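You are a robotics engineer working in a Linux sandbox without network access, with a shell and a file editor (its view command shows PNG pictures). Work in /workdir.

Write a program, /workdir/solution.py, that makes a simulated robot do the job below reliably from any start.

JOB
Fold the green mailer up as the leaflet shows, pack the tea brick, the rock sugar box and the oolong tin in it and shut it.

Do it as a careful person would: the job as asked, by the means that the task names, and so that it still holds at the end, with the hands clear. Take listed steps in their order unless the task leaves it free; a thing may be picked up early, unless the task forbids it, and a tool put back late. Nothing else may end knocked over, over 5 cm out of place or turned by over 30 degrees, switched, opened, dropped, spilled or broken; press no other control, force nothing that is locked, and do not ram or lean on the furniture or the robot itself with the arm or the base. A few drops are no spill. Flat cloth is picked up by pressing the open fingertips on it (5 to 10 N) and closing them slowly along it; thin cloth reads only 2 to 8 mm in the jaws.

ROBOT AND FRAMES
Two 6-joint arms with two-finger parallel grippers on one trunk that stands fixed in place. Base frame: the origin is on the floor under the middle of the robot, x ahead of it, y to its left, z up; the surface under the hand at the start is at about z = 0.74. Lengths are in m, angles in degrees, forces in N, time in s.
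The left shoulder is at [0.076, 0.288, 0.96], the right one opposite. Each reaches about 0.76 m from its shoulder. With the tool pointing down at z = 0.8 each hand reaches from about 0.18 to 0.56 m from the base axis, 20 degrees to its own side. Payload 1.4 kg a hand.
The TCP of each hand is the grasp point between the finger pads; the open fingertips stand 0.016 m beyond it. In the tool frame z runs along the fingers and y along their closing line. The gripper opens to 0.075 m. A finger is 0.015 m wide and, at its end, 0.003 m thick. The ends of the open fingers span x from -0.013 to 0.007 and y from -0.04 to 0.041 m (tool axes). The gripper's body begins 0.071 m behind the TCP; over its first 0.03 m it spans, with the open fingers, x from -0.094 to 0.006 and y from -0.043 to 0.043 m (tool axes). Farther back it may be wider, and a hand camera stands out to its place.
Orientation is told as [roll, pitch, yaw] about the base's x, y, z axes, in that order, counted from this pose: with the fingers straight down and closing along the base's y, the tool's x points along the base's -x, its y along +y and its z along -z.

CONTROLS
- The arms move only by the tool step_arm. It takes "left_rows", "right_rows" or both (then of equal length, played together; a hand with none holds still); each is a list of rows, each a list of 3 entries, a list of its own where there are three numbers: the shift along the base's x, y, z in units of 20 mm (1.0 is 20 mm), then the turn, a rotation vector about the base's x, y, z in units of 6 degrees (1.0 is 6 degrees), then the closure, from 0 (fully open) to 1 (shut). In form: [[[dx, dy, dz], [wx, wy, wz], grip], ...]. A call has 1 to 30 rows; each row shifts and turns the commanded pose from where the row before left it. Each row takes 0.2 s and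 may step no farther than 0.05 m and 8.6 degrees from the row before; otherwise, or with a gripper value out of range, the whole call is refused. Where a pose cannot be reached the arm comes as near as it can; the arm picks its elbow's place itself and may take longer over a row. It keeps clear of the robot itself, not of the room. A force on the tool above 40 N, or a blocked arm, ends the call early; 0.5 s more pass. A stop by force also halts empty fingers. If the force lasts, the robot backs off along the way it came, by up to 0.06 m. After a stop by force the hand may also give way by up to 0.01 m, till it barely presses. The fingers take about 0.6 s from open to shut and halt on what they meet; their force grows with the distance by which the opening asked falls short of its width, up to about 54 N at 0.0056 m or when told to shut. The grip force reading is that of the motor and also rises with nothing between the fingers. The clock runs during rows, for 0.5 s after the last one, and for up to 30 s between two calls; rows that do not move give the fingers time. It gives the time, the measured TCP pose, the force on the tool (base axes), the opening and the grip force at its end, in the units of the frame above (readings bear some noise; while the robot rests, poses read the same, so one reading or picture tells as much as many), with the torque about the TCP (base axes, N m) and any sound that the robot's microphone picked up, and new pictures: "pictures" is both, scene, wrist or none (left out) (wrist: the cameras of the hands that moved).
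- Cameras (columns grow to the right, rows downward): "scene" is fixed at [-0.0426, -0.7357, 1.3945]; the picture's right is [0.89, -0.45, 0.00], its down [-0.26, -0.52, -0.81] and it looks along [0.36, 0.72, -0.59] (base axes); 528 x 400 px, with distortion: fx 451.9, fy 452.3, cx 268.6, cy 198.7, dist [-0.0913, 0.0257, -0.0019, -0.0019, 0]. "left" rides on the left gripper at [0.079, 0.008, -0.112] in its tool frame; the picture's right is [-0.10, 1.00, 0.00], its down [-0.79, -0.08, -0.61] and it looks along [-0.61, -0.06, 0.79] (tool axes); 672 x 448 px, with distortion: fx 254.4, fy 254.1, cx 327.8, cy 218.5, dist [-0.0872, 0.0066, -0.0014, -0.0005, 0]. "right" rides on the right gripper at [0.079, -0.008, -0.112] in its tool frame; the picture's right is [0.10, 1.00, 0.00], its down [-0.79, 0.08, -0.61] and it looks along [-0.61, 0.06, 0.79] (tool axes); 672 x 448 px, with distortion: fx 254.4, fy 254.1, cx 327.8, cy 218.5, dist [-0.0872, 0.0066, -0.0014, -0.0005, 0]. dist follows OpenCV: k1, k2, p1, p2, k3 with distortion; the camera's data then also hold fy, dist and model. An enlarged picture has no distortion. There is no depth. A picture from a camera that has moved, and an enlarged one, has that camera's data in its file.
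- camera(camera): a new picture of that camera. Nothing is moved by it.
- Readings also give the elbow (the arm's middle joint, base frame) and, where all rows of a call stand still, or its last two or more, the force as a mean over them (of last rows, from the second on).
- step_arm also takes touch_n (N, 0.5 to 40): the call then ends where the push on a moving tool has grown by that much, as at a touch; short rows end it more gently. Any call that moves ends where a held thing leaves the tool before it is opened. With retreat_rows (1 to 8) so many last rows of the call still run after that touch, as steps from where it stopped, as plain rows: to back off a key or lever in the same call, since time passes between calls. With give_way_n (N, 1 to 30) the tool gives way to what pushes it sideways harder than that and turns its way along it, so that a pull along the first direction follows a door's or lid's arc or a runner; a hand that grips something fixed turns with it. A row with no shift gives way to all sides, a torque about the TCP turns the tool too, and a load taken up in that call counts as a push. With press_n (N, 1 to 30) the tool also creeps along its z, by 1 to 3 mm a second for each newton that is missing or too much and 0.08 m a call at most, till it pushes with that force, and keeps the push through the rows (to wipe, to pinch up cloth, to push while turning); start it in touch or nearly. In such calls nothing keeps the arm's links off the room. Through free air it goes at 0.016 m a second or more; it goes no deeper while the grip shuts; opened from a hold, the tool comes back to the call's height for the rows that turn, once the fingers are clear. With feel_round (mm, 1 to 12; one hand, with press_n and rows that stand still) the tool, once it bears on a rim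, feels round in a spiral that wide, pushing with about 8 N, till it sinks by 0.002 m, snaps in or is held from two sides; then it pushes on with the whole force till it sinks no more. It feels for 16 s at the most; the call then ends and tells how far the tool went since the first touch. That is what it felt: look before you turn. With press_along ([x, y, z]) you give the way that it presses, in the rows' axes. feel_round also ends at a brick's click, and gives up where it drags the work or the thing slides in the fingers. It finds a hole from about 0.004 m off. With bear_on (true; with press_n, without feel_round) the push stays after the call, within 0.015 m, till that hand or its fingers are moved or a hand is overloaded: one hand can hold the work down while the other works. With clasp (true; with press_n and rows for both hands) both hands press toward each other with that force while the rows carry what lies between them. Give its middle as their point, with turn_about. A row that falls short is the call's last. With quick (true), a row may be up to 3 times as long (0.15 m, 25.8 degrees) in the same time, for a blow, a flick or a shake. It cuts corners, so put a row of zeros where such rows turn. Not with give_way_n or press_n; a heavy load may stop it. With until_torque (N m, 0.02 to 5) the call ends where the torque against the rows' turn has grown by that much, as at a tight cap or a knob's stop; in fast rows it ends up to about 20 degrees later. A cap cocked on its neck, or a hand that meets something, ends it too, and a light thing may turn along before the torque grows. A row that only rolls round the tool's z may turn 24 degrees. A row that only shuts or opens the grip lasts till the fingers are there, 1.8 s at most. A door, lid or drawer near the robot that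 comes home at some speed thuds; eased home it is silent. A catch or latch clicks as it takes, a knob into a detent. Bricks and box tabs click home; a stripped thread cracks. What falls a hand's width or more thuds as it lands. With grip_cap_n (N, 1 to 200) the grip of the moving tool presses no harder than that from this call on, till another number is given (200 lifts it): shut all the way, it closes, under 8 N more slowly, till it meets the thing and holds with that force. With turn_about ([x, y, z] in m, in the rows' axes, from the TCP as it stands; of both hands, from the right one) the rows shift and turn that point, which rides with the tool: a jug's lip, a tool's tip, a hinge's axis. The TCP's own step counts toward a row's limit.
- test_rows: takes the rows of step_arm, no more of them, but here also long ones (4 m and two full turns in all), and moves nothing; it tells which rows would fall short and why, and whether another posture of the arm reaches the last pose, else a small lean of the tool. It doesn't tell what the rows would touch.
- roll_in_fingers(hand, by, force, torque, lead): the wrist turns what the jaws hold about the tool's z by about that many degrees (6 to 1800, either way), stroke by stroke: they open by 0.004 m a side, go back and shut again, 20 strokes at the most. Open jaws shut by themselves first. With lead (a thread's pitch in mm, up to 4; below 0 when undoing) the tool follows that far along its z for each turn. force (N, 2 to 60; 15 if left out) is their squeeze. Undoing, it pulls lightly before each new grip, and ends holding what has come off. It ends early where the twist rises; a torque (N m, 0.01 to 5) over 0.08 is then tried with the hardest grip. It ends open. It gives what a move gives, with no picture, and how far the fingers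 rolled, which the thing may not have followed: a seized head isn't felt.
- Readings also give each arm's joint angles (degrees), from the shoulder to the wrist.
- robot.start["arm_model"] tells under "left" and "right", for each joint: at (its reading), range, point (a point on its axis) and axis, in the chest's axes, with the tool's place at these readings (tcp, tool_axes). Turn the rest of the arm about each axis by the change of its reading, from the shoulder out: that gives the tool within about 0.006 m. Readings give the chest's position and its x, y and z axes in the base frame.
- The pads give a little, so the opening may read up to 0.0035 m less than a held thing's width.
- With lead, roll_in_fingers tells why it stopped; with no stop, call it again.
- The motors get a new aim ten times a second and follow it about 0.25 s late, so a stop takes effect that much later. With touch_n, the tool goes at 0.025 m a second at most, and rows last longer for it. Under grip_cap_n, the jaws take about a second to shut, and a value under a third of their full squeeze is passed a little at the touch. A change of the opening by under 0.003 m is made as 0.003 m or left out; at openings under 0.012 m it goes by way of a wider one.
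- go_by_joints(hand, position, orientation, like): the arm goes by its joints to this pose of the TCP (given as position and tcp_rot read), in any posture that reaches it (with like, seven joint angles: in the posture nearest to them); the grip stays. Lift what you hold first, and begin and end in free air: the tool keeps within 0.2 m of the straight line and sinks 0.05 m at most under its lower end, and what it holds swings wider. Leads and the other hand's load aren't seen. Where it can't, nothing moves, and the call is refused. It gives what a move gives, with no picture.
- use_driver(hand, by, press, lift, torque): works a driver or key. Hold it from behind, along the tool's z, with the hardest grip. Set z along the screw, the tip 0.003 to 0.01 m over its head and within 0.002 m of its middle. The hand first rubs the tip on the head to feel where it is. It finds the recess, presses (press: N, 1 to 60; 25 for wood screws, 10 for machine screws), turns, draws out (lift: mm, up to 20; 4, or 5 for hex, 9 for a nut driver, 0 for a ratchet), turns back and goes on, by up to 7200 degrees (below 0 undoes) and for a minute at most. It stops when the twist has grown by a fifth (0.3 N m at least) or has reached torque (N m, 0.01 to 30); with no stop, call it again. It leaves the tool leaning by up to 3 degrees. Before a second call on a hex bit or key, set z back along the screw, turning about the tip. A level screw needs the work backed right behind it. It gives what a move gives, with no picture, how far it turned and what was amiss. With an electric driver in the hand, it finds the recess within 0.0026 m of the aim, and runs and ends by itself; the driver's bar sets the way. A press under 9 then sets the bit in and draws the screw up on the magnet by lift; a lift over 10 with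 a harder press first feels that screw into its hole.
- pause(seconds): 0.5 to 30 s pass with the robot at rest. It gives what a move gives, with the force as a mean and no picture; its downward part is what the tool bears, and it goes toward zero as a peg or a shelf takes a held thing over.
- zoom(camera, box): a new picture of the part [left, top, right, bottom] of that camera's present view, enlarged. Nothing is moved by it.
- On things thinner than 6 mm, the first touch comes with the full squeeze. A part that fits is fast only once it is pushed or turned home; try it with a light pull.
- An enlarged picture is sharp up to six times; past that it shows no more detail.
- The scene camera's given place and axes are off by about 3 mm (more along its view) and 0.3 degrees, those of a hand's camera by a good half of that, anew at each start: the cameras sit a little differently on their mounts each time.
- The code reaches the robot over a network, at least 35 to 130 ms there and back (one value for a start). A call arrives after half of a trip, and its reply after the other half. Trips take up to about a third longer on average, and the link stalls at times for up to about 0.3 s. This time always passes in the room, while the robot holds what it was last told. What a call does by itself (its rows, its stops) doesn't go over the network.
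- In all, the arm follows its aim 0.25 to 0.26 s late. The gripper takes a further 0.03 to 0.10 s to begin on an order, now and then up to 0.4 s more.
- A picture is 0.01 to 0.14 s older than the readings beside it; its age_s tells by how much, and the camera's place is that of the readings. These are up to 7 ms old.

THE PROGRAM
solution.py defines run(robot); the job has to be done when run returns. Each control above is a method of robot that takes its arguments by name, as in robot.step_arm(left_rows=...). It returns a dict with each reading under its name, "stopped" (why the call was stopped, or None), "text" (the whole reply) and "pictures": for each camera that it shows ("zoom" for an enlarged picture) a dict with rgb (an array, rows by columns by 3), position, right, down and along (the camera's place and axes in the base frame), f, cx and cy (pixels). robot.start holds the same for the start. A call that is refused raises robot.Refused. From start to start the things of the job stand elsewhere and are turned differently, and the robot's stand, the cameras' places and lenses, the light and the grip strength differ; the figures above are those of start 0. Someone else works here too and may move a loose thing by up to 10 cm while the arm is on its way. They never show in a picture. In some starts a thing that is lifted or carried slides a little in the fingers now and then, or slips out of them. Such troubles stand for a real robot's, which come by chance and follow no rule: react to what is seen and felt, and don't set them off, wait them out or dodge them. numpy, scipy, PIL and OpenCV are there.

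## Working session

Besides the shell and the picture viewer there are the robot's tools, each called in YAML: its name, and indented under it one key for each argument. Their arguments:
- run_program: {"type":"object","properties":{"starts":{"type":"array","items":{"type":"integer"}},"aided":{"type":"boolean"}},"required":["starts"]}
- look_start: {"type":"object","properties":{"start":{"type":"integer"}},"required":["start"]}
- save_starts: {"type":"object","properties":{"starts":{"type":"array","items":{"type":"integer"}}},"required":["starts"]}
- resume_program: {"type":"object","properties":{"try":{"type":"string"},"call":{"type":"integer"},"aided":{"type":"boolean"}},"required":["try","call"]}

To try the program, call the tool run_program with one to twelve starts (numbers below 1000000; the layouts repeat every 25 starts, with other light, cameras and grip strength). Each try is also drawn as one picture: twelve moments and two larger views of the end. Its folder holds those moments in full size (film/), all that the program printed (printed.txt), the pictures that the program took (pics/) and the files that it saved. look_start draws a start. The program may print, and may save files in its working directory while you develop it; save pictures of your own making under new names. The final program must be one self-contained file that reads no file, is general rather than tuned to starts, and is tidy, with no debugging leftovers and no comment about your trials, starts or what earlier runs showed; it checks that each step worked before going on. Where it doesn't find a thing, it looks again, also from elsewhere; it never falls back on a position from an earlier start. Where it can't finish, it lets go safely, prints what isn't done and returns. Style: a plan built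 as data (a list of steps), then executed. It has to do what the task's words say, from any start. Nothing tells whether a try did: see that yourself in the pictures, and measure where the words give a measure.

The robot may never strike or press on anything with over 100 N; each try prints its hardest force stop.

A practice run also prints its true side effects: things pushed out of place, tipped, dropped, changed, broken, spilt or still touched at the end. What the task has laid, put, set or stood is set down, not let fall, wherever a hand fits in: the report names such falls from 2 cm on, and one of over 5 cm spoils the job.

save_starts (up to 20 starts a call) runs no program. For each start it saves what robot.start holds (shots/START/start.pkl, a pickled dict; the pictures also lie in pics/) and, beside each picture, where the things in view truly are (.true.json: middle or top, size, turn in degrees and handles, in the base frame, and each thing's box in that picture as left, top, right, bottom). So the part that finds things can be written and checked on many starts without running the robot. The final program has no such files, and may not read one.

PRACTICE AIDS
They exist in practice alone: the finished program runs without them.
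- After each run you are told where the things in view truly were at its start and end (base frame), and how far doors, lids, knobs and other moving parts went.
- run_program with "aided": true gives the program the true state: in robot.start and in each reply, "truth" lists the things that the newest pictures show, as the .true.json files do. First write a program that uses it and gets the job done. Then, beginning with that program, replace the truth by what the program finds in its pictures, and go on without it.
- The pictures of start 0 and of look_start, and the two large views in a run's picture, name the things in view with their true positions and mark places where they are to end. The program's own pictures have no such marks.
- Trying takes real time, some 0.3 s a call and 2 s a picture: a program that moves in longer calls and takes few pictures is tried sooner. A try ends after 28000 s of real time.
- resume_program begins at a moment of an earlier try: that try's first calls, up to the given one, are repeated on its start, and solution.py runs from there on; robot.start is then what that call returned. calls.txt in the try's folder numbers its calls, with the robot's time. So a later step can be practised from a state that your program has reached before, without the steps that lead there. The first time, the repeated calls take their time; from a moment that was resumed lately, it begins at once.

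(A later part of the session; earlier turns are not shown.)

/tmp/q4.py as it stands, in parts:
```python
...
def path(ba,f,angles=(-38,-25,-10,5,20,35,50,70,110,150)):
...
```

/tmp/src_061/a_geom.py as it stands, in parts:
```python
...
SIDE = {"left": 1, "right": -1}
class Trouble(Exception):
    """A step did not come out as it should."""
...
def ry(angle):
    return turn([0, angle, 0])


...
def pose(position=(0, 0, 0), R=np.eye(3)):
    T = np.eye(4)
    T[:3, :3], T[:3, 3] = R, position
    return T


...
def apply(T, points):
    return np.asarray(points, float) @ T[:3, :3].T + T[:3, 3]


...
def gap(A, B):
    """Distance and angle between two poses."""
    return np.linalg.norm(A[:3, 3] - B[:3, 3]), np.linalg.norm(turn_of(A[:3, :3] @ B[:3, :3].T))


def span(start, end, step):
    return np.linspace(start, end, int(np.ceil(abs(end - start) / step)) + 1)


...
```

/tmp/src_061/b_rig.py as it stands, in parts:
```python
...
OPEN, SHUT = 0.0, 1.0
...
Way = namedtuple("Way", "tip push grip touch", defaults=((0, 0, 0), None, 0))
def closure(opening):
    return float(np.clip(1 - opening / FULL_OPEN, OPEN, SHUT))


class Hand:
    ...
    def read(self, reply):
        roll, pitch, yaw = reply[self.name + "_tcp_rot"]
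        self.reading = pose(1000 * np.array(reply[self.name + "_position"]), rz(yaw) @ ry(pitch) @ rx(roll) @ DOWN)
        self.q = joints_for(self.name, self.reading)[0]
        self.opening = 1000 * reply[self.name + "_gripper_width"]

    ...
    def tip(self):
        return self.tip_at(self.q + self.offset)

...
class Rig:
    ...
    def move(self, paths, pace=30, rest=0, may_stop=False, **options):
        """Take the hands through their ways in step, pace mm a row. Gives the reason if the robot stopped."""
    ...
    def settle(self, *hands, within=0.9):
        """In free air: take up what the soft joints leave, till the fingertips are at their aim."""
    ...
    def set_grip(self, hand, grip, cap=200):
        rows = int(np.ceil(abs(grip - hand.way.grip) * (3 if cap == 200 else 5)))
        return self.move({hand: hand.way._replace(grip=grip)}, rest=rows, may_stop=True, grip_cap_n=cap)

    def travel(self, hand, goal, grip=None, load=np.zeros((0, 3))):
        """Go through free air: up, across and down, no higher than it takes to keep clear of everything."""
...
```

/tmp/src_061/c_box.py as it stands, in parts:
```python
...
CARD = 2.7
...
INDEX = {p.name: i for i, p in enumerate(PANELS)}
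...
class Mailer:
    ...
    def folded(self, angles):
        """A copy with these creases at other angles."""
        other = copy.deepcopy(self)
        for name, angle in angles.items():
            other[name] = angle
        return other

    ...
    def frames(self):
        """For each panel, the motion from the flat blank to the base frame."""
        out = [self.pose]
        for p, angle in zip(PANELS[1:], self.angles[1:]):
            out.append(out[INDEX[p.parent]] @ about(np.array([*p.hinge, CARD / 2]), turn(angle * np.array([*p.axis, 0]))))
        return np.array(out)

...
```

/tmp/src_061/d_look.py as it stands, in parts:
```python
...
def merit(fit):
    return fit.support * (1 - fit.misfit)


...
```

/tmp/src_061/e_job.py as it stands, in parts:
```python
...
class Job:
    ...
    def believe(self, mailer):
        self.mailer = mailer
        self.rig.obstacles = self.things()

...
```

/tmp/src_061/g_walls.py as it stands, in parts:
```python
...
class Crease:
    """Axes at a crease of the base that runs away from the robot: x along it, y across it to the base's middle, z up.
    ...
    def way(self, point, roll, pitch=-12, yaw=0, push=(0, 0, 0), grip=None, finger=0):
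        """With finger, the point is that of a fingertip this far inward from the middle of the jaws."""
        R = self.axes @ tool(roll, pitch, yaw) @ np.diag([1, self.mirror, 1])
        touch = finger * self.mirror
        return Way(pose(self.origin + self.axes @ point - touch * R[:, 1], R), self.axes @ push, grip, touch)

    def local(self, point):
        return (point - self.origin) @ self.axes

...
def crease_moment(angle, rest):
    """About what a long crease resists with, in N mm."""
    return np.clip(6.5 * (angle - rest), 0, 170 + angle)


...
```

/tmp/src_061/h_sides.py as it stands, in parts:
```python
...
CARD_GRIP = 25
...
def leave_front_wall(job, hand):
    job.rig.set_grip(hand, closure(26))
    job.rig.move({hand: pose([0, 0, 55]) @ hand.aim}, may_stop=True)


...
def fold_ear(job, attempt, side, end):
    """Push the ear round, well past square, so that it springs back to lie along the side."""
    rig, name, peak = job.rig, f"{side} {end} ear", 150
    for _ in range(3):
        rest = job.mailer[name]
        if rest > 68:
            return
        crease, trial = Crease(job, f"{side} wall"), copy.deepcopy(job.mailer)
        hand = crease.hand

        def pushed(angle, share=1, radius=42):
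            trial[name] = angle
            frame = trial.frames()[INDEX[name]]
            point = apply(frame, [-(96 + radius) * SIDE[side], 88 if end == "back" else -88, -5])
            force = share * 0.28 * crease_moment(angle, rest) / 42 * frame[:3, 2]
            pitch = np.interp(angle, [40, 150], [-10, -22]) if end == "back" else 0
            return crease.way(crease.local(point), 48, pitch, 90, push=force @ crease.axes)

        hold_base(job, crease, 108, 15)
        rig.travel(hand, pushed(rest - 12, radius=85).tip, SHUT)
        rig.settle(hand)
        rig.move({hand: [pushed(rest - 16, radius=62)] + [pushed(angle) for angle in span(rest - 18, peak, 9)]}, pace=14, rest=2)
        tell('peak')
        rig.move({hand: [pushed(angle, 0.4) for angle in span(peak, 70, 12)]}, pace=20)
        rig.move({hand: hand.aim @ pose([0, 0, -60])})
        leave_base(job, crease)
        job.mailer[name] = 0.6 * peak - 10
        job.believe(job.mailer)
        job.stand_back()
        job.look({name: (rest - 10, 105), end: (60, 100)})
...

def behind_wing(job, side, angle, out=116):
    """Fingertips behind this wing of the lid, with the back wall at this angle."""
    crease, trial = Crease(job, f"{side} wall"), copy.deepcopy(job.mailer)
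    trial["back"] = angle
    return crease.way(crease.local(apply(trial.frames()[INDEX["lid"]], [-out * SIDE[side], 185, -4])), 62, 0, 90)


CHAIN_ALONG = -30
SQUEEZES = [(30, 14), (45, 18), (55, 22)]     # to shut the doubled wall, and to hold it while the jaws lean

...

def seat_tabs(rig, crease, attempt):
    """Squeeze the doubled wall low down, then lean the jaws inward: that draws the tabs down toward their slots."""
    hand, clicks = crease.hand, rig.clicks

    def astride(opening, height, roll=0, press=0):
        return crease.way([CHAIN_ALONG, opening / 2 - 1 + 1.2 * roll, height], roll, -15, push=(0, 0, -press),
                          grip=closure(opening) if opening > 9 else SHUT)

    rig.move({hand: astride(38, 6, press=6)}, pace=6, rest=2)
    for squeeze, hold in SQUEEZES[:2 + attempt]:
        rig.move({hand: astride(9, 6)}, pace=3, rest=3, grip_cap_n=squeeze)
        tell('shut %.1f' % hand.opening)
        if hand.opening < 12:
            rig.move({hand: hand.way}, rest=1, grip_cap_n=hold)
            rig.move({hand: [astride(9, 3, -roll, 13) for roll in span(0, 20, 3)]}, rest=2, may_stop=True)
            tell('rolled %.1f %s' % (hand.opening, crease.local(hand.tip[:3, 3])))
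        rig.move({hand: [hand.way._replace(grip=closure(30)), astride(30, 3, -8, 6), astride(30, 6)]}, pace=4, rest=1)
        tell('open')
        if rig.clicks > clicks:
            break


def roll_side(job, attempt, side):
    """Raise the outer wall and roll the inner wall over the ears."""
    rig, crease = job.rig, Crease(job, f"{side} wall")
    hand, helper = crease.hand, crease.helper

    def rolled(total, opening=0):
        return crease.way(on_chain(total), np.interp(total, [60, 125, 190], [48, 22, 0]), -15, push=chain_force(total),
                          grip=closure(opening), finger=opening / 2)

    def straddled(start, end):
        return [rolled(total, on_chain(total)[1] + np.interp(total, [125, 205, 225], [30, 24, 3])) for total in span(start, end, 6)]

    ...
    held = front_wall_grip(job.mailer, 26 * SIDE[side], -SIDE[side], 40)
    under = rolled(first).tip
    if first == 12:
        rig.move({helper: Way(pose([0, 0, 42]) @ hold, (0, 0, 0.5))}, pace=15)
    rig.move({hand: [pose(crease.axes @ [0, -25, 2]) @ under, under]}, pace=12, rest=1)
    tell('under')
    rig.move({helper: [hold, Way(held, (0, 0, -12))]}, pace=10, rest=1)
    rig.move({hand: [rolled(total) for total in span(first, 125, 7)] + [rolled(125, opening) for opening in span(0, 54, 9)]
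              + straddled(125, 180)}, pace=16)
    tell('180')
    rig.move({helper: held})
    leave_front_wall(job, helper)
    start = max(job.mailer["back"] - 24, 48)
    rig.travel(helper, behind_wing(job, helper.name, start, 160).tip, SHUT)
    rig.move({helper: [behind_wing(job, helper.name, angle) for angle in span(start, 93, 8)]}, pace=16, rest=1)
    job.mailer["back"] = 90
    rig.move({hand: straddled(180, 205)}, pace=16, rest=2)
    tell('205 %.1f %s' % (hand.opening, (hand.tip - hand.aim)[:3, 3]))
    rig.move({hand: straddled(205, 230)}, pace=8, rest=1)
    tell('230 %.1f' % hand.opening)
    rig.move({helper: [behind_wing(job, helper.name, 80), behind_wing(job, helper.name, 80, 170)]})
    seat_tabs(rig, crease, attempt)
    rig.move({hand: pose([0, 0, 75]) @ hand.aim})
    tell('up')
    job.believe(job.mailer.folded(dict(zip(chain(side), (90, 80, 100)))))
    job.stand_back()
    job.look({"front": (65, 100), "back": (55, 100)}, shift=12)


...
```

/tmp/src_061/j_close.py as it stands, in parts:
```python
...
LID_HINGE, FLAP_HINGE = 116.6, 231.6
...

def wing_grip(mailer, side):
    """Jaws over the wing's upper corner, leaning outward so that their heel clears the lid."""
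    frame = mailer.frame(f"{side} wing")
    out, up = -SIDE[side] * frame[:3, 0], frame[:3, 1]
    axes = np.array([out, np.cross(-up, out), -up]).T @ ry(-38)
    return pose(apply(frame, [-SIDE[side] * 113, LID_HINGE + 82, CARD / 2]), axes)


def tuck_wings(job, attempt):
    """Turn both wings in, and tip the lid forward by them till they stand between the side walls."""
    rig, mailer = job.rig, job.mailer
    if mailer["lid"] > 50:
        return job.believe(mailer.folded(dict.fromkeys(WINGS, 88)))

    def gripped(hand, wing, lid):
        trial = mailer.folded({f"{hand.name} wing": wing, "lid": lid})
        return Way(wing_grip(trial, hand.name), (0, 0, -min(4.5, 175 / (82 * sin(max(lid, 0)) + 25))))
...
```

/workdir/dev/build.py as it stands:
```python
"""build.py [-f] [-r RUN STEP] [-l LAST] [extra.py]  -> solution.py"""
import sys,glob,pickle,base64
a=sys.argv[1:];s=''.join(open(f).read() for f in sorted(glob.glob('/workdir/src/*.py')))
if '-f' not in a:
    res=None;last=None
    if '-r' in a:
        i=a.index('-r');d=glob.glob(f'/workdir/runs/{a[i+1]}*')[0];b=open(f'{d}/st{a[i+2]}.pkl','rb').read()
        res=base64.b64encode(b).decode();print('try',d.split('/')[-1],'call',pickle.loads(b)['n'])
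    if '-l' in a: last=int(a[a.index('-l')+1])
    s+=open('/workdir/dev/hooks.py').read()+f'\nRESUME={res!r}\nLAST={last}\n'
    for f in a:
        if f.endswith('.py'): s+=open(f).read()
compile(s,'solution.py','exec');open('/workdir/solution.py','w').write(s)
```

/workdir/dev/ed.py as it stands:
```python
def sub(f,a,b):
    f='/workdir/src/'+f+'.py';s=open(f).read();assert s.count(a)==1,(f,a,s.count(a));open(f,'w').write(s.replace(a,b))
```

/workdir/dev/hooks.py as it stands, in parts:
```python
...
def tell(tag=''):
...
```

```bash
cd /workdir && cat dev/ed.py && python3 - <<'E'
import sys;sys.path.insert(0,'dev')
from ed import sub
s=open('src/h_sides.py').read()
a=s.index('def behind_wing');b=s.index('CHAIN_ALONG = -30')
s=s[:a]+'''def corner_grip(mailer, side, panel, point, lean):
    """Jaws over the upper edge of an ear or a wing, leaning away from its crease so that their heel clears the lid."""
    frame = mailer.frame(f"{side} {panel}")
    out, up = -SIDE[side] * frame[:3, 0], frame[:3, 1]
    axes = np.array([out, np.cross(-up, out), -up]).T @ ry(-lean)
    return pose(apply(frame, [-SIDE[side] * point[0], point[1], CARD / 2]), axes)


def square_back(job, hand):
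    """Draw the back wall upright by this hand's back ear, and go on holding the box down by it."""
    rig, start = job.rig, job.mailer["back"]

    def gripped(angle):
        return corner_grip(job.mailer.folded({"back": angle}), hand.name, "back ear", (126, 96), 50)

    rig.travel(hand, gripped(start) @ pose([0, 0, -45]), closure(36))
    rig.settle(hand)
    rig.move({hand: gripped(start)}, pace=15)
    rig.set_grip(hand, SHUT, 1.5 * CARD_GRIP)
    if not 0.4 < hand.opening < 12:
        raise Trouble("the back ear isn't in the jaws")
    rig.move({hand: [Way(gripped(angle), (-np.interp(angle, [start, 90], [0, 2]), 0, -13)) for angle in span(start, 91, 4)]},
             pace=10, rest=2)
    job.believe(job.mailer.folded({"back": 90}))


'''+s[b:]
open('src/h_sides.py','w').write(s)
sub('h_sides','''              + straddled(125, 180)}, pace=16)
    tell('180')
    rig.move({helper: held})
    leave_front_wall(job, helper)
    start = max(job.mailer["back"] - 24, 48)
    rig.travel(helper, behind_wing(job, helper.name, start, 160).tip, SHUT)
    rig.move({helper: [behind_wing(job, helper.name, angle) for angle in span(start, 93, 8)]}, pace=16, rest=1)
    job.mailer["back"] = 90
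    rig.move({hand: straddled(180, 205)}, pace=16, rest=2)
''','''              + straddled(125, 170)}, pace=16)
    tell('170')
    rig.move({helper: held})
    leave_front_wall(job, helper)
    square_back(job, helper)
    tell('squared %s' % (helper.tip - helper.aim)[:3, 3])
    rig.move({hand: straddled(170, 205)}, pace=16, rest=2)
''')
sub('h_sides','''    rig.move({helper: [behind_wing(job, helper.name, 80), behind_wing(job, helper.name, 80, 170)]})
    seat_tabs(rig, crease, attempt)
    rig.move({hand: pose([0, 0, 75]) @ hand.aim})
    tell('up')
''','''    seat_tabs(rig, crease, attempt)
    rig.move({hand: [way._replace(push=(0, 0, 0)) for way in straddled(230, 140)]}, pace=16, may_stop=True)
    tell('up')
    rig.move({helper: Way(helper.aim, grip=closure(30))}, rest=1)
    rig.move({helper: helper.aim @ pose([0, 0, -45])}, pace=15)
    tell('free')
''')
sub('h_sides','''        def pushed(angle, share=1, radius=42):
            trial[name] = angle
            frame = trial.frames()[INDEX[name]]
            point = apply(frame, [-(96 + radius) * SIDE[side], 88 if end == "back" else -88, -5])
            force = share * 0.28 * crease_moment(angle, rest) / 42 * frame[:3, 2]
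            pitch = np.interp(angle, [40, 150], [-10, -22]) if end == "back" else 0
            return crease.way(crease.local(point), 48, pitch, 90, push=force @ crease.axes)
''','''        def pushed(angle, share=1, beyond=0):
            """Behind a back ear, the gripper's heel is turned away from the wing above it."""
            frame = job.mailer.folded({name: angle}).frame(name)
            under_wing = np.interp(angle, [20, 80], [end == "back", 0])
            point = apply(frame, [-(138 + 3 * under_wing + beyond) * SIDE[side], 88 if end == "back" else -88, -5])
            force = share * 0.28 * crease_moment(angle, rest) / 42 * frame[:3, 2]
            pitch = np.interp(angle, [40, 150], [-10, -22]) if end == "back" else 0
            return crease.way(crease.local(point), 48 + 4 * under_wing, pitch, 90 + 30 * under_wing, push=force @ crease.axes)
''')
sub('h_sides','''        crease, trial = Crease(job, f"{side} wall"), copy.deepcopy(job.mailer)
        hand = crease.hand

        def pushed(angle, share''','''        crease = Crease(job, f"{side} wall")
        hand = crease.hand

        def pushed(angle, share''')
sub('h_sides','pushed(rest - 12, radius=85)','pushed(rest - 10, beyond=43)')
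sub('h_sides','[pushed(rest - 16, radius=62)] + [pushed(angle) for angle in span(rest - 18, peak, 9)]','[pushed(rest - 14, beyond=20)] + [pushed(angle) for angle in span(rest - 16, peak, 9)]')
s=open('src/j_close.py').read()
a=s.index('def wing_grip');b=s.index('def tuck_wings')
s=s[:a]+'''def wing_grip(mailer, side):
    return corner_grip(mailer, side, "wing", (113, LID_HINGE + 82), 38)


'''+s[b:]
open('src/j_close.py','w').write(s)
E
echo "QUIET=False" > /tmp/v.py; python3 dev/build.py -r 061_start2 14 -l 16 /tmp/v.py
```

```text
def sub(f,a,b):
    f='/workdir/src/'+f+'.py';s=open(f).read();assert s.count(a)==1,(f,a,s.count(a));open(f,'w').write(s.replace(a,b))
try 061_start2 call 366
```

resume_program:
  try: "061_start2"
  call: 366
  aided: true

```text
start 2: the program ran to its end; ended at 1187 s after 132 calls; force stops 1, the hardest at 40 N; side effects: none; picture: runs/062_start2/film.png
truly, at the start (base frame, m): green mailer middle [0.373, 0.136, 0.741], turned -124.0 degrees; tea brick middle [0.568, -0.159, 0.749], turned -163.0 degrees; green mailer inside top [0.376, 0.134, 0.743], turned -124.0 degrees; rock sugar box middle [0.437, -0.325, 0.75], turned 177.0 degrees; oolong tin middle [0.417, 0.387, 0.75], turned 107.0 degrees; green mailer front wall middle [0.3, 0.185, 0.741], turned to 0.0 degrees (shut 90.0, open 0.0); green mailer right front ear middle [0.233, 0.084, 0.741], turned to -0.0 degrees (shut 90.0, open 0.0); green mailer right outer wall middle [0.302, 0.03, 0.741], turned to -0.0 degrees (shut 90.0, open 0.0); green mailer right inner wall middle [0.266, -0.023, 0.741], turned to 0.0 degrees (shut 90.0, open 0.0); green mailer left front ear middle [0.368, 0.285, 0.741], turned to -0.0 degrees (shut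 90.0, open 0.0); green mailer right wall top middle [0.284, 0.003, 0.741], turned to 0.0 degrees (shut 90.0, open 0.0); green mailer back wall middle [0.446, 0.087, 0.741], turned to -0.0 degrees (shut 90.0, open 0.0); green mailer left outer wall middle [0.443, 0.242, 0.741], turned to -0.0 degrees (shut 90.0, open 0.0); green mailer right back ear middle [0.378, -0.012, 0.741], turned to 0.0 degrees (shut 90.0, open 0.0); green mailer left wall top middle [0.461, 0.269, 0.741], turned to 0.0 degrees (shut 90.0, open 0.0); green mailer left back ear middle [0.512, 0.189, 0.741], turned to 0.0 degrees (shut 90.0, open 0.0)
truly, at the end (base frame, m): green mailer middle [0.393, 0.017, 0.741], turned -89.0 degrees; tea brick middle [0.496, -0.383, 0.749], turned 179.0 degrees; green mailer inside top [0.397, 0.017, 0.743], turned -89.0 degrees; rock sugar box middle [0.394, -0.381, 0.75], turned 179.0 degrees; oolong tin middle [0.413, 0.429, 0.75], turned 8.0 degrees; green mailer left lid wing middle [0.485, 0.127, 0.853], turned to -1.4 degrees (shut 90.0, open 0.0); green mailer right inner wall middle [0.396, -0.162, 0.779], turned to 18.0 degrees (shut 90.0, open 0.0); green mailer left front ear middle [0.34, 0.123, 0.777], turned to 61.7 degrees (shut 90.0, open 0.0); green mailer left inner wall middle [0.389, 0.209, 0.742], turned to 0.0 degrees (shut 90.0, open 0.0); green mailer left wall top middle [0.389, 0.177, 0.742], turned to 0.4 degrees (shut 90.0, open 0.0); green mailer left back ear middle [0.434, 0.121, 0.775], turned to 71.5 degrees (shut 90.0, open 0.0); green mailer right lid wing middle [0.49, -0.089, 0.853], turned to -1.4 degrees (shut 90.0, open 0.0); green mailer left outer wall middle [0.39, 0.145, 0.742], turned to 0.0 degrees (shut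 90.0, open 0.0); green mailer right wall top middle [0.396, -0.141, 0.755], turned to 20.7 degrees (shut 90.0, open 0.0); green mailer right front ear middle [0.347, -0.084, 0.778], turned to 78.4 degrees (shut 90.0, open 0.0); green mailer right outer wall middle [0.395, -0.11, 0.748], turned to 11.9 degrees (shut 90.0, open 0.0)
truly, parts that move: green mailer front wall turns from 90 (shut) to 0 (open) degrees: 0 at the start, 0 to 147.2 on the way, 63.8 at the end; green mailer right front ear turns from 90 (shut) to 0 (open) degrees: -0 at the start, -28.3 to 157.4 on the way, 78.4 at the end; green mailer right outer wall turns from 90 (shut) to 0 (open) degrees: -0 at the start, -0.3 to 90.4 on the way, 11.9 at the end; green mailer right inner wall turns from 90 (shut) to 0 (open) degrees: 0 at the start, 0 to 35.8 on the way, 18 at the end; green mailer left front ear turns from 90 (shut) to 0 (open) degrees: -0 at the start, -28.3 to 152.4 on the way, 61.7 at the end; green mailer right wall top turns from 90 (shut) to 0 (open) degrees: 0 at the start, 0 to 43.3 on the way, 20.7 at the end; green mailer back wall turns from 90 (shut) to 0 (open) degrees: -0 at the start, -0.8 to 143.3 on the way, 72.9 at the end; green mailer left outer wall turns from 90 (shut) to 0 (open) degrees: -0 at the start, -0 to 1.5 on the way, 0 at the end
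 arm stopped: stopped in row 14 (left hand): the arm was blocked; the commanded pose is now the measured one
#397 look s716 m0.22 d [-11.8  11.5] 0.9 RT:-2/21 RI:44/18
#405 under T@431,7,-95 fr=79 ba=73 li=-1 RFE=82 RBE=77 RW=50 RT=21 RI=18 RG=-1
#407 170 T@430,7,-95 fr=89 ba=71 RFE=86 RW=49
#417 squared [-12.3  -3.1 -13.3] T@432,8,-95 t1 fr=80 LBE=70 RFE=82 RBE=88 RW=48
#418 205 67.8 [-2.1 -0.  -0.4] T@432,8,-95 t1
#419 230 35.2 T@432,8,-95 t1 RFE=97
#421 shut 2.5 T@432,9,-95 t1 RFE=91 RW=45
#423 rolled 10.7 [-34.9   0.8   2.6] T@430,11,-97 LBE=72 RFE=94 RW=19
#424 open T@430,11,-97 fr=79 RFE=89 RW=21
#425 shut 2.0 T@429,13,-97 RFE=93 RBE=87
#427 rolled 9.0 [-30.3   6.   11.1] T@429,13,-97 RFE=96 RW=22
#428 open T@430,12,-97 fr=77 RFE=94
#429 shut 2.2 T@428,17,-99 LBE=75 RFE=96
#431 rolled 7.7 [-31.2  11.9   8.3] T@429,16,-99 RFE=98
#432 open T@431,13,-97 LBE=73 RFE=96
#433 up T@431,13,-97 RFE=82
  #434 stopped: stopped in row 2 (left hand): the force on the tool passed its limit at 40 N (the readings are from a
roll the right side wall over till it clicks: the arm stopped: stopped in row 2 (left hand): the force on the tool passed its limit at 40 N (the readings are from after the stop); the commanded pose i
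#443 look s743 m0.14 d [-11.3  11. ] 0.5 RT:7/20 RI:34/18
#451 under T@401,9,-88 fr=80 ba=74 LFE=70 LBE=72 LG=-1 RBE=77 RW=31
#453 170 T@400,9,-88 fr=88 ba=71 RW=33
#463 squared [-12.2  -3.9 -10.7] T@402,11,-87 t1 fr=80 LBE=69 LW=1 RBE=79 RW=2
#464 205 65.0 [-2.9  1.9 -1.4] T@402,11,-87 t1
#465 230 35.2 T@402,11,-87 t1 RFE=100
#467 shut 2.2 T@401,14,-88 LBE=70 RFE=92 RW=0
#469 rolled 11.2 [-37.2   0.6   1.4] T@400,15,-89 LW=-0 RFE=94 RBE=78
#470 open T@400,16,-89 t1 RFE=82 RBE=78
#471 shut 2.0 T@400,17,-90 LBE=72 RFE=93
#473 rolled 10.0 [-29.3   4.9   3. ] T@399,18,-90
#474 open T@399,18,-90 RFE=85 RBE=70
#475 shut 2.0 T@398,20,-91 LBE=73 RFE=94
#477 rolled 9.2 [-30.5   7.    3.1] T@399,20,-91 RFE=93
#478 open T@399,20,-91 RFE=85 RBE=68
#479 up T@399,20,-91 ba=92 RFE=82
#481 free T@397,20,-88 LFE=62 LBE=72 RW=11
#487 look s620 m0.30 d [-13.1  12.3] 0.3 fr:81/78 RW:88/11 RT:80/21 RI:100/18
#493 ridge [-35.8  -3.5 -45. ] T@393,17,-89 fr=64 ba=73 fl=-1 RFE=78
roll the right side wall over till it clicks: the tabs didn't click home
#498 [14] roll the right side wall over till it clicks (18s) @384,32,-88 | T@393,17,-89
FAILED at 14 roll the right side wall over till it clicks
END fr=64 ba=73 fl=-1 LFE=62 LBE=72 LG=-1 RFE=78 RBE=68 RW=12 RT=21 RI=18 RG=-1
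```

```bash
cd /workdir && head -14 runs/062_start2/log.txt | cut -c1-220; sed -n 365,395p runs/062_start2/calls.txt | cut -c1-200
```

```text
#376 under T@434,-7,-92 t19 fr=49 ba=59 LFE=79 LBE=72 RFE=82 RBE=77
#379 170 T@436,-9,-92 fr=89 RFE=90 RBE=97 RW=90 RT=41 RI=36
  #387 stopped: stopped in row 14 (left hand): the arm was blocked; the commanded pose is now the measured one
roll the right side wall over till it clicks: the arm stopped: stopped in row 14 (left hand): the arm was blocked; the commanded pose is now the measured one
#397 look s716 m0.22 d [-11.8  11.5] 0.9 RT:-2/21 RI:44/18
#405 under T@431,7,-95 fr=79 ba=73 li=-1 RFE=82 RBE=77 RW=50 RT=21 RI=18 RG=-1
#407 170 T@430,7,-95 fr=89 ba=71 RFE=86 RW=49
#417 squared [-12.3  -3.1 -13.3] T@432,8,-95 t1 fr=80 LBE=70 RFE=82 RBE=88 RW=48
#418 205 67.8 [-2.1 -0.  -0.4] T@432,8,-95 t1
#419 230 35.2 T@432,8,-95 t1 RFE=97
#421 shut 2.5 T@432,9,-95 t1 RFE=91 RW=45
#423 rolled 10.7 [-34.9   0.8   2.6] T@430,11,-97 LBE=72 RFE=94 RW=19
#424 open T@430,11,-97 fr=79 RFE=89 RW=21
#425 shut 2.0 T@429,13,-97 RFE=93 RBE=87
365 865.4 s camera
366 865.5 s camera
367 866.6 s pause
368 871.4 s step_arm
369 877.5 s step_arm
370 878.4 s step_arm
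371 879.4 s step_arm
372 880.4 s step_arm
373 881.8 s step_arm
374 884.6 s step_arm
375 885.8 s step_arm
376 887.4 s step_arm
377 890.6 s step_arm
378 897.2 s step_arm
379 899.0 s step_arm
380 900.2 s step_arm
381 901.6 s step_arm
382 902.6 s step_arm
383 908.1 s step_arm
384 909.1 s step_arm
385 910.3 s step_arm
386 912.9 s step_arm
387 916.8 s step_arm
388 917.9 s pause
389 919.2 s step_arm
390 920.9 s step_arm
391 922.5 s step_arm
392 929.1 s step_arm
393 929.9 s step_arm
394 934.1 s step_arm
395 934.2 s camera
```

View /workdir/runs/062_start2/film.png

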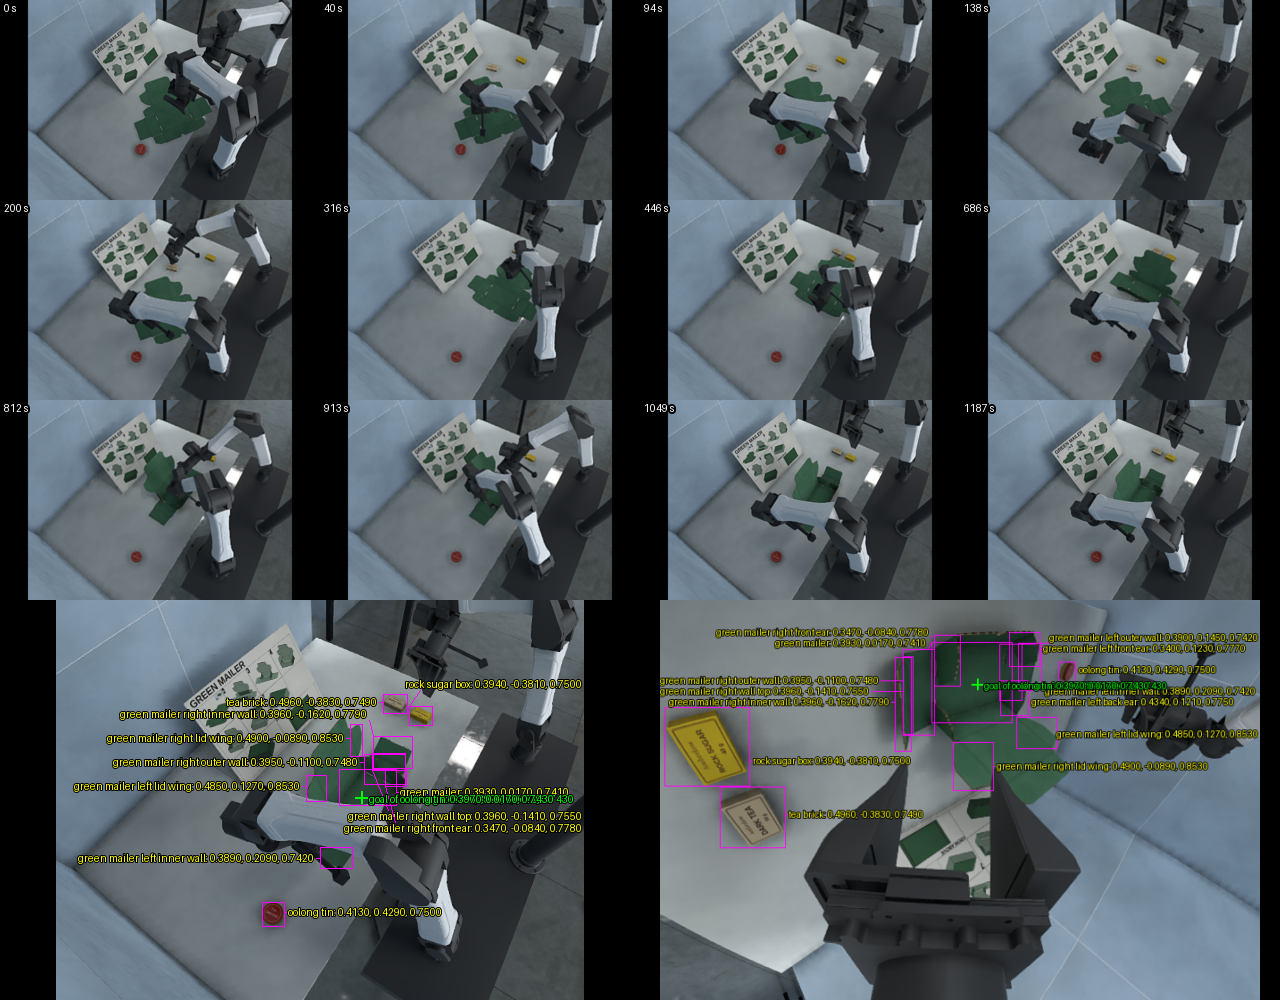

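```bash
cd /workdir && ls runs/062_start2 runs/062_start2/film; sed -n 396,420p runs/062_start2/calls.txt | tr '\n' ';'
```

```text
runs/062_start2:
calls.txt
film
film.png
log.txt
look397.pkl
look443.pkl
look487.pkl
pics
printed.txt
solution.py

runs/062_start2/film:
00_0s.png
01_40s.png
02_94s.png
03_138s.png
04_200s.png
05_316s.png
06_446s.png
07_686s.png
08_812s.png
09_913s.png
10_1049s.png
11_1187s.png
396 934.3 s camera;397 934.4 s camera;398 948.5 s step_arm;399 953.9 s step_arm;400 954.9 s step_arm;401 955.9 s step_arm;402 956.9 s step_arm;403 958.2 s step_arm;404 961.0 s step_arm;405 963.0 s step_arm;406 965.0 s step_arm;407 971.4 s step_arm;408 972.6 s step_arm;409 974.0 s step_arm;410 975.0 s step_arm;411 980.7 s step_arm;412 981.7 s step_arm;413 982.8 s step_arm;414 983.8 s step_arm;415 985.0 s step_arm;416 987.4 s step_arm;417 990.0 s step_arm;418 992.4 s step_arm;419 994.9 s step_arm;420 997.1 s step_arm;
```

```bash
cd /workdir && python3 - <<'E'
import sys;sys.path.insert(0,'dev')
from ed import sub
sub('h_sides','''    rig.move({hand: [Way(gripped(angle), (-np.interp(angle, [start, 90], [0, 2]), 0, -13)) for angle in span(start, 91, 4)]},
             pace=10, rest=2)
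''','''    rig.move({hand: [Way(gripped(angle), (0, 0, -8)) for angle in span(start, 91, 4)]}, pace=10, rest=2)
''')
sub('h_sides','"back ear", (126, 96), 50)','"back ear", (126, 96), 48)')
sub('h_sides','''    tell('230 %.1f' % hand.opening)''','''    tell('230 %.1f %s' % (hand.opening, (helper.tip - helper.aim)[:3, 3]))''')
sub('h_sides','''    tell('up')''','''    tell('up %s' % (helper.tip - helper.aim)[:3, 3])''')
E
printf "QUIET=False\nTRIES=1\n" > /tmp/v.py; python3 dev/build.py -r 061_start2 14 -l 16 /tmp/v.py
```

```text
try 061_start2 call 366
```

resume_program:
  try: "061_start2"
  call: 366
  aided: true

```text
start 2: the program ran to its end; ended at 980 s after 46 calls; force stops 0; side effects: none; picture: runs/063_start2/film.png
truly, at the start (base frame, m): green mailer middle [0.373, 0.136, 0.741], turned -124.0 degrees; tea brick middle [0.568, -0.159, 0.749], turned -163.0 degrees; green mailer inside top [0.376, 0.134, 0.743], turned -124.0 degrees; rock sugar box middle [0.437, -0.325, 0.75], turned 177.0 degrees; oolong tin middle [0.417, 0.387, 0.75], turned 107.0 degrees; green mailer front wall middle [0.3, 0.185, 0.741], turned to 0.0 degrees (shut 90.0, open 0.0); green mailer right front ear middle [0.233, 0.084, 0.741], turned to -0.0 degrees (shut 90.0, open 0.0); green mailer right outer wall middle [0.302, 0.03, 0.741], turned to -0.0 degrees (shut 90.0, open 0.0); green mailer right inner wall middle [0.266, -0.023, 0.741], turned to 0.0 degrees (shut 90.0, open 0.0); green mailer left front ear middle [0.368, 0.285, 0.741], turned to -0.0 degrees (shut 90.0, open 0.0); green mailer right wall top middle [0.284, 0.003, 0.741], turned to 0.0 degrees (shut 90.0, open 0.0); green mailer back wall middle [0.446, 0.087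, 0.741], turned to -0.0 degrees (shut 90.0, open 0.0); green mailer left outer wall middle [0.443, 0.242, 0.741], turned to -0.0 degrees (shut 90.0, open 0.0); green mailer right back ear middle [0.378, -0.012, 0.741], turned to 0.0 degrees (shut 90.0, open 0.0); green mailer left wall top middle [0.461, 0.269, 0.741], turned to 0.0 degrees (shut 90.0, open 0.0); green mailer left back ear middle [0.512, 0.189, 0.741], turned to 0.0 degrees (shut 90.0, open 0.0)
truly, at the end (base frame, m): green mailer middle [0.437, -0.01, 0.741], turned -89.0 degrees; tea brick middle [0.496, -0.383, 0.749], turned 179.0 degrees; green mailer inside top [0.441, -0.01, 0.743], turned -89.0 degrees; rock sugar box middle [0.394, -0.381, 0.75], turned 179.0 degrees; oolong tin middle [0.413, 0.429, 0.75], turned 8.0 degrees; green mailer right wall top middle [0.44, -0.145, 0.791], turned to 34.4 degrees (shut 90.0, open 0.0); green mailer right inner wall middle [0.439, -0.119, 0.805], turned to 70.4 degrees (shut 90.0, open 0.0); green mailer left lid wing middle [0.525, 0.1, 0.854], turned to -0.1 degrees (shut 90.0, open 0.0); green mailer left inner wall middle [0.432, 0.181, 0.743], turned to 0.0 degrees (shut 90.0, open 0.0); green mailer right front ear middle [0.4, -0.11, 0.774], turned to 82.2 degrees (shut 90.0, open 0.0); green mailer left front ear middle [0.395, 0.089, 0.774], turned to 78.7 degrees (shut 90.0, open 0.0); green mailer left wall top middle [0.433, 0.149, 0.742], turned to 0.0 degrees (shut 90.0, open 0.0); green mailer right lid wing middle [0.53, -0.116, 0.854], turned to -1.4 degrees (shut 90.0, open 0.0); green mailer right outer wall middle [0.44, -0.127, 0.765], turned to 52.0 degrees (shut 90.0, open 0.0); green mailer left outer wall middle [0.434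, 0.117, 0.742], turned to 0.7 degrees (shut 90.0, open 0.0); green mailer left back ear middle [0.477, 0.094, 0.775], turned to 70.8 degrees (shut 90.0, open 0.0)
truly, parts that move: green mailer front wall turns from 90 (shut) to 0 (open) degrees: 0 at the start, 0 to 89.1 on the way, 78.9 at the end; green mailer right front ear turns from 90 (shut) to 0 (open) degrees: -0 at the start, -0 to 93.2 on the way, 82.2 at the end; green mailer right outer wall turns from 90 (shut) to 0 (open) degrees: -0 at the start, -0 to 90.5 on the way, 52 at the end; green mailer right inner wall turns from 90 (shut) to 0 (open) degrees: 0 at the start, 0 to 118.6 on the way, 70.4 at the end; green mailer left front ear turns from 90 (shut) to 0 (open) degrees: -0 at the start, -0 to 79.2 on the way, 78.7 at the end; green mailer right wall top turns from 90 (shut) to 0 (open) degrees: 0 at the start, 0 to 70 on the way, 34.4 at the end; green mailer back wall turns from 90 (shut) to 0 (open) degrees: -0 at the start, -0 to 80.1 on the way, 74.8 at the end; green mailer left outer wall turns from 90 (shut) to 0 (open) degrees: -0 at the start, -0 to 0.8 on the way, 0.7 at the end
#374 under T@433,-7,-92 t18 fr=50 ba=59 LFE=79 LBE=72 RFE=82 RBE=77
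#377 170 T@436,-8,-92 fr=89 RFE=90 RBE=97 RW=90 RT=42 RI=33
#384 squared [-3.5 -0.9 -0.8] T@436,-8,-92 fr=81 RBE=90 RW=89 RT=44 RI=34 RG=-3
#385 205 65.5 [-1.5  1.5 -1.1] T@436,-8,-92 RFE=88 RW=85 RT=69 RI=44
#386 230 36.0 [-3.2 -0.9 -0.8] T@436,-9,-92 LBE=71 RFE=93 RW=90 RI=63
#388 shut 8.8 T@437,-7,-92 RFE=90 RT=67 RI=113
#390 rolled 17.5 [-34.5  -0.7   3.1] T@439,-6,-92
#391 open T@438,-6,-92 fr=82 RW=89 RT=58 RI=101
#392 shut 8.5 T@439,-4,-92 LBE=72 RW=90 RT=61 RI=119
#394 rolled 17.0 [-36.    2.2   2.9] T@439,-4,-92
#395 open T@439,-4,-92 RW=89 RT=56 RI=103
#396 up [-1.6  1.9 -1.2] T@440,-5,-91 LBE=71 RFE=82 RW=52 RT=38 RI=70 RG=-1
#398 free T@436,-7,-89 RBE=78
#403 look s674 m0.28 d [-10.4   9.8] 1.7 RW:92/52 RT:79/38 RI:100/70
#407 ridge [-3.3 25.9 -2.9] T@436,-7,-89 fr=79 ba=80 li=-1 RFE=86 RBE=128 RW=76 RT=31 RI=80
roll the right side wall over till it clicks: the tabs didn't click home
#412 [14] roll the right side wall over till it clicks (1s) @426,3,-87 | T@437,-10,-89 ba=75 RFE=82 RBE=78 RW=52 RT=34 RI=70
FAILED at 14 roll the right side wall over till it clicks
END fr=79 ba=75 li=-1 LFE=79 LBE=71 RFE=82 RBE=78 RW=52 RT=34 RI=70 RG=-1
```

```bash
cd /workdir && python3 - <<'E'
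import sys;sys.path.insert(0,'dev')
from ed import sub
sub('z_plan','wall="front", peak=155, least=73','wall="front", peak=164, least=76')
sub('z_plan','wall="back", peak=147, least=72','wall="back", peak=147, least=66')
sub('g_walls','''    for _ in range(3):
        short = peak''','''    for _ in range(5):
        short = peak''')
sub('g_walls','''{wall: (60, 100), f"left {wall} ear": (-50, 0), f"right {wall} ear": (-50, 0)}''','''{wall: (60, 98), f"left {wall} ear": (-55, 0), f"right {wall} ear": (-55, 0)}''')
sub('d_look','''        best = max([best] + fits, key=lambda fit: merit(fit) - abs(fit.mailer[name] - mailer[name]) / 4)
''','''        best = max([best] + fits, key=lambda fit: merit(fit) - abs(fit.mailer[name] - mailer[name]) / 4
                   - 5 * abs(fit.mailer[name] - np.clip(fit.mailer[name], least, most)))
''')
E
python3 dev/build.py -r 061_start2 8 -l 16 /tmp/v.py
```

```text
try 061_start2 call 279
```

resume_program:
  try: "061_start2"
  call: 279
  aided: true

```text
start 2: the program ran to its end; ended at 980 s after 132 calls; force stops 0; side effects: none; picture: runs/064_start2/film.png
truly, at the start (base frame, m): green mailer middle [0.373, 0.136, 0.741], turned -124.0 degrees; tea brick middle [0.568, -0.159, 0.749], turned -163.0 degrees; green mailer inside top [0.376, 0.134, 0.743], turned -124.0 degrees; rock sugar box middle [0.437, -0.325, 0.75], turned 177.0 degrees; oolong tin middle [0.417, 0.387, 0.75], turned 107.0 degrees; green mailer front wall middle [0.3, 0.185, 0.741], turned to 0.0 degrees (shut 90.0, open 0.0); green mailer right front ear middle [0.233, 0.084, 0.741], turned to -0.0 degrees (shut 90.0, open 0.0); green mailer right outer wall middle [0.302, 0.03, 0.741], turned to -0.0 degrees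 (shut 90.0, open 0.0); green mailer right inner wall middle [0.266, -0.023, 0.741], turned to 0.0 degrees (shut 90.0, open 0.0); green mailer left front ear middle [0.368, 0.285, 0.741], turned to -0.0 degrees (shut 90.0, open 0.0); green mailer right wall top middle [0.284, 0.003, 0.741], turned to 0.0 degrees (shut 90.0, open 0.0); green mailer back wall middle [0.446, 0.087, 0.741], turned to -0.0 degrees (shut 90.0, open 0.0); green mailer left outer wall middle [0.443, 0.242, 0.741], turned to -0.0 degrees (shut 90.0, open 0.0); green mailer right back ear middle [0.378, -0.012, 0.741], turned to 0.0 degrees (shut 90.0, open 0.0); green mailer left wall top middle [0.461, 0.269, 0.741], turned to 0.0 degrees (shut 90.0, open 0.0); green mailer left back ear middle [0.512, 0.189, 0.741], turned to 0.0 degrees (shut 90.0, open 0.0)
truly, at the end (base frame, m): green mailer middle [0.442, -0.007, 0.741], turned -90.0 degrees; tea brick middle [0.496, -0.383, 0.749], turned 179.0 degrees; green mailer inside top [0.446, -0.007, 0.743], turned -90.0 degrees; rock sugar box middle [0.394, -0.381, 0.75], turned 179.0 degrees; oolong tin middle [0.413, 0.429, 0.75], turned 8.0 degrees; green mailer right wall top middle [0.441, -0.141, 0.791], turned to 39.6 degrees (shut 90.0, open 0.0); green mailer right inner wall middle [0.441, -0.114, 0.805], turned to 65.3 degrees (shut 90.0, open 0.0); green mailer left inner wall middle [0.443, 0.185, 0.743], turned to 0.0 degrees (shut 90.0, open 0.0); green mailer left lid wing middle [0.533, 0.101, 0.854], turned to 0.0 degrees (shut 90.0, open 0.0); green mailer left front ear middle [0.406, 0.091, 0.772], turned to 84.5 degrees (shut 90.0, open 0.0); green mailer left wall top middle [0.443, 0.153, 0.742], turned to 0.0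 degrees (shut 90.0, open 0.0); green mailer right lid wing middle [0.532, -0.116, 0.854], turned to -1.3 degrees (shut 90.0, open 0.0); green mailer right front ear middle [0.404, -0.105, 0.772], turned to 81.3 degrees (shut 90.0, open 0.0); green mailer right outer wall middle [0.441, -0.123, 0.764], turned to 51.7 degrees (shut 90.0, open 0.0); green mailer left outer wall middle [0.442, 0.121, 0.742], turned to 0.6 degrees (shut 90.0, open 0.0); green mailer left back ear middle [0.485, 0.097, 0.775], turned to 70.4 degrees (shut 90.0, open 0.0)
truly, parts that move: green mailer front wall turns from 90 (shut) to 0 (open) degrees: 0 at the start, 0 to 157.7 on the way, 82.9 at the end; green mailer right front ear turns from 90 (shut) to 0 (open) degrees: -0 at the start, -66.4 to 153.3 on the way, 81.3 at the end; green mailer right outer wall turns from 90 (shut) to 0 (open) degrees: -0 at the start, -0 to 90.5 on the way, 51.7 at the end; green mailer right inner wall turns from 90 (shut) to 0 (open) degrees: 0 at the start, 0 to 112.1 on the way, 65.3 at the end; green mailer left front ear turns from 90 (shut) to 0 (open) degrees: -0 at the start, -66.4 to 162.3 on the way, 84.5 at the end; green mailer right wall top turns from 90 (shut) to 0 (open) degrees: 0 at the start, 0 to 74.9 on the way, 39.6 at the end; green mailer back wall turns from 90 (shut) to 0 (open) degrees: -0 at the start, -0.8 to 143.3 on the way, 74.8 at the end; green mailer left outer wall turns from 90 (shut) to 0 (open) degrees: -0 at the start, -0 to 1.5 on the way, 0.6 at the end
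#286 at 155 extra 0.0 T@408,-39,-178 fr=149 ba=74 LFE=-34 LBE=-6 RFE=-34 RBE=-6
#287 at 163 extra 2.2 T@408,-39,-178 fr=158 LFE=-66 RFE=-66
#296 look s728 m0.08 d [-7.8 10.3] 0.3 fr:80/84 LFE:-25/-32 RFE:-29/-32
#296 [8] stand the front wall up (1s) @400,-29,-178 | T@408,-39,-178 fr=84 LFE=-32 RFE=-32
#308 look s748 m0.13 d [-10.1  10.9] 0.9 
#308 [9] turn the front to the robot (1s) @432,4,-90 | T@442,-7,-91 fr=78 ba=73 LFE=-32 RFE=-31
#315 peak T@442,-7,-91 fr=80 ba=62 LBE=138
#323 look s756 m0.14 d [-9.8 11. ] 0.8 
#323 [10] fold the left back ear in (1s) @432,4,-90 | T@442,-7,-91 LBE=72
#330 peak T@442,-7,-91 LFE=162
#338 look s715 m0.14 d [-10.   11.6] 0.8 LFE:81/85
#338 [11] fold the left front ear in (1s) @433,5,-90 | T@443,-7,-91 LFE=85
#342 peak T@443,-7,-91 ba=58 RBE=149
#350 look s702 m0.15 d [-9.3 11.1] 0.8 
#350 [12] fold the right back ear in (1s) @434,4,-90 | T@443,-7,-91 RBE=78
#357 peak T@443,-7,-91 fr=73 RFE=153
#365 look s722 m0.16 d [-10.1  11.6] 0.8 RFE:77/80
#365 [13] fold the right front ear in (1s) @434,5,-90 | T@444,-7,-91 RFE=80
#372 under T@436,-4,-92 t19 fr=55
#375 170 T@439,-5,-92 fr=89 RFE=90 RBE=97 RW=90 RT=40 RI=36
#383 squared [-1.9 -2.  -0.8] T@439,-5,-92 fr=86 ba=59 RBE=90 RW=89 RT=42 RG=-3
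#384 205 67.5 [ 1.2  0.3 -1.8] T@439,-5,-92 RFE=89 RW=87 RT=66 RI=48
#385 230 36.5 [-1.7 -1.9 -0.8] T@439,-5,-92 LBE=71 RW=89 RT=72 RI=53
#387 shut 13.2 T@441,-5,-91 RFE=91 RBE=91 RW=90 RT=75 RI=94 RG=-1
#388 open T@441,-3,-91 RFE=89 RBE=90 RW=88 RT=71 RI=88
#389 shut 8.5 T@440,-1,-92 RW=90 RT=68 RI=112
#391 rolled 16.5 [-31.9   2.1   2.6] T@441,-1,-91 RT=69 RI=111
#392 open T@441,-1,-91 RW=88 RT=67 RI=94
#393 up [-1.3  1.1 -1.1] T@442,-3,-90 RFE=83 RBE=88 RW=51 RT=41 RI=65
#395 free T@442,-3,-90 RBE=78
#400 look s711 m0.27 d [-10.6  11.6] 0.9 RW:91/51 RT:80/41 RI:100/65
#406 ridge [-1.8 31.8 -6.1] T@442,-3,-90 fr=83 ba=89 li=-1 RFE=88 RBE=149 RW=83 RT=36 RI=74
roll the right side wall over till it clicks: the tabs didn't click home
#411 [14] roll the right side wall over till it clicks (1s) @431,9,-89 | T@442,-7,-90 ba=75 RFE=81 RBE=82 RW=52 RT=40 RI=65
FAILED at 14 roll the right side wall over till it clicks
END fr=83 ba=75 li=-1 LFE=84 LBE=70 RFE=81 RBE=82 RW=52 RT=40 RI=65 RG=-1
```

```bash
cd /workdir && python3 - <<'E'
import sys;sys.path.insert(0,'dev')
from ed import sub
s=open('src/h_sides.py').read()
a=s.index('def seat_tabs');b=s.index('def roll_side')
s=s[:a]+'''def seat_tabs(rig, crease, height, hold):
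    """Squeeze the doubled wall low down, then lean the jaws inward: that draws the tabs down into their slots."""
    hand, press = crease.hand, 0

    def astride(opening, height, roll=0, press=0):
        return crease.way([CHAIN_ALONG, opening / 2 - 1 + 1.4 * roll, height], roll, -15, push=(0, 0, -press),
                          grip=closure(opening) if opening > 9 else SHUT)

    rig.move({hand: astride(25, height + 3)}, pace=6, rest=2)
    for _ in range(5):
        above = crease.local(hand.tip[:3, 3])[2] - height
        tell('above %.1f %.1f' % (above, press))
        if above < 1.5:
            break
        press += min(0.2 * above + 0.4, 2.5)
        rig.move({hand: astride(25, height, press=press)}, rest=2)
    rig.move({hand: astride(9, height)}, pace=3, rest=3, grip_cap_n=50)
    tell('shut %.1f %s' % (hand.opening, crease.local(hand.tip[:3, 3])))
    if hand.opening < 12:
        rig.move({hand: hand.way}, rest=1, grip_cap_n=hold)
        rig.move({hand: [astride(9, height - 3, -roll, 15) for roll in span(0, 22, 3)]}, rest=2, may_stop=True)
        tell('rolled %.1f %s %.1f' % (hand.opening, crease.local(hand.tip[:3, 3]), gap(hand.tip, astride(9, 0).tip)[1]))
    rig.move({hand: [hand.way._replace(grip=closure(30)), astride(30, 3, -8, 6), astride(30, 6)]}, pace=4, rest=1)
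    tell('open')


'''+s[b:]
open('src/h_sides.py','w').write(s)
sub('h_sides','''SQUEEZES = [(30, 14), (45, 18), (55, 22)]     # to shut the doubled wall, and to hold it while the jaws lean''',
'''SQUEEZES = [(11, 24), (8, 30), (11, 34)]     # how low the jaws shut the doubled wall, and how hard they hold it''')
sub('h_sides','''    rig.move({hand: straddled(170, 205)}, pace=16, rest=2)
    tell('205 %.1f %s' % (hand.opening, (hand.tip - hand.aim)[:3, 3]))
    rig.move({hand: straddled(205, 230)}, pace=8, rest=1)
    tell('230 %.1f %s' % (hand.opening, (helper.tip - helper.aim)[:3, 3]))
    seat_tabs(rig, crease, attempt)
    rig.move({hand: [way._replace(push=(0, 0, 0)) for way in straddled(230, 140)]}, pace=16, may_stop=True)
''','''    for height, hold in SQUEEZES:
        rig.move({hand: straddled(170, 205)}, pace=16, rest=2)
        rig.move({hand: straddled(205, 230)}, pace=8, rest=1)
        tell('230 %.1f' % hand.opening)
        seat_tabs(rig, crease, height, hold)
        rig.move({hand: straddled(230, 170)}, pace=16)
        tell('back')
        if rig.clicks:
            break
    rig.move({hand: [way._replace(push=(0, 0, 0)) for way in straddled(170, 140)]}, pace=16)
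''')
E
python3 dev/build.py -r 064_start2 14 -l 16 /tmp/v.py
```

```text
try 064_start2 call 365
```

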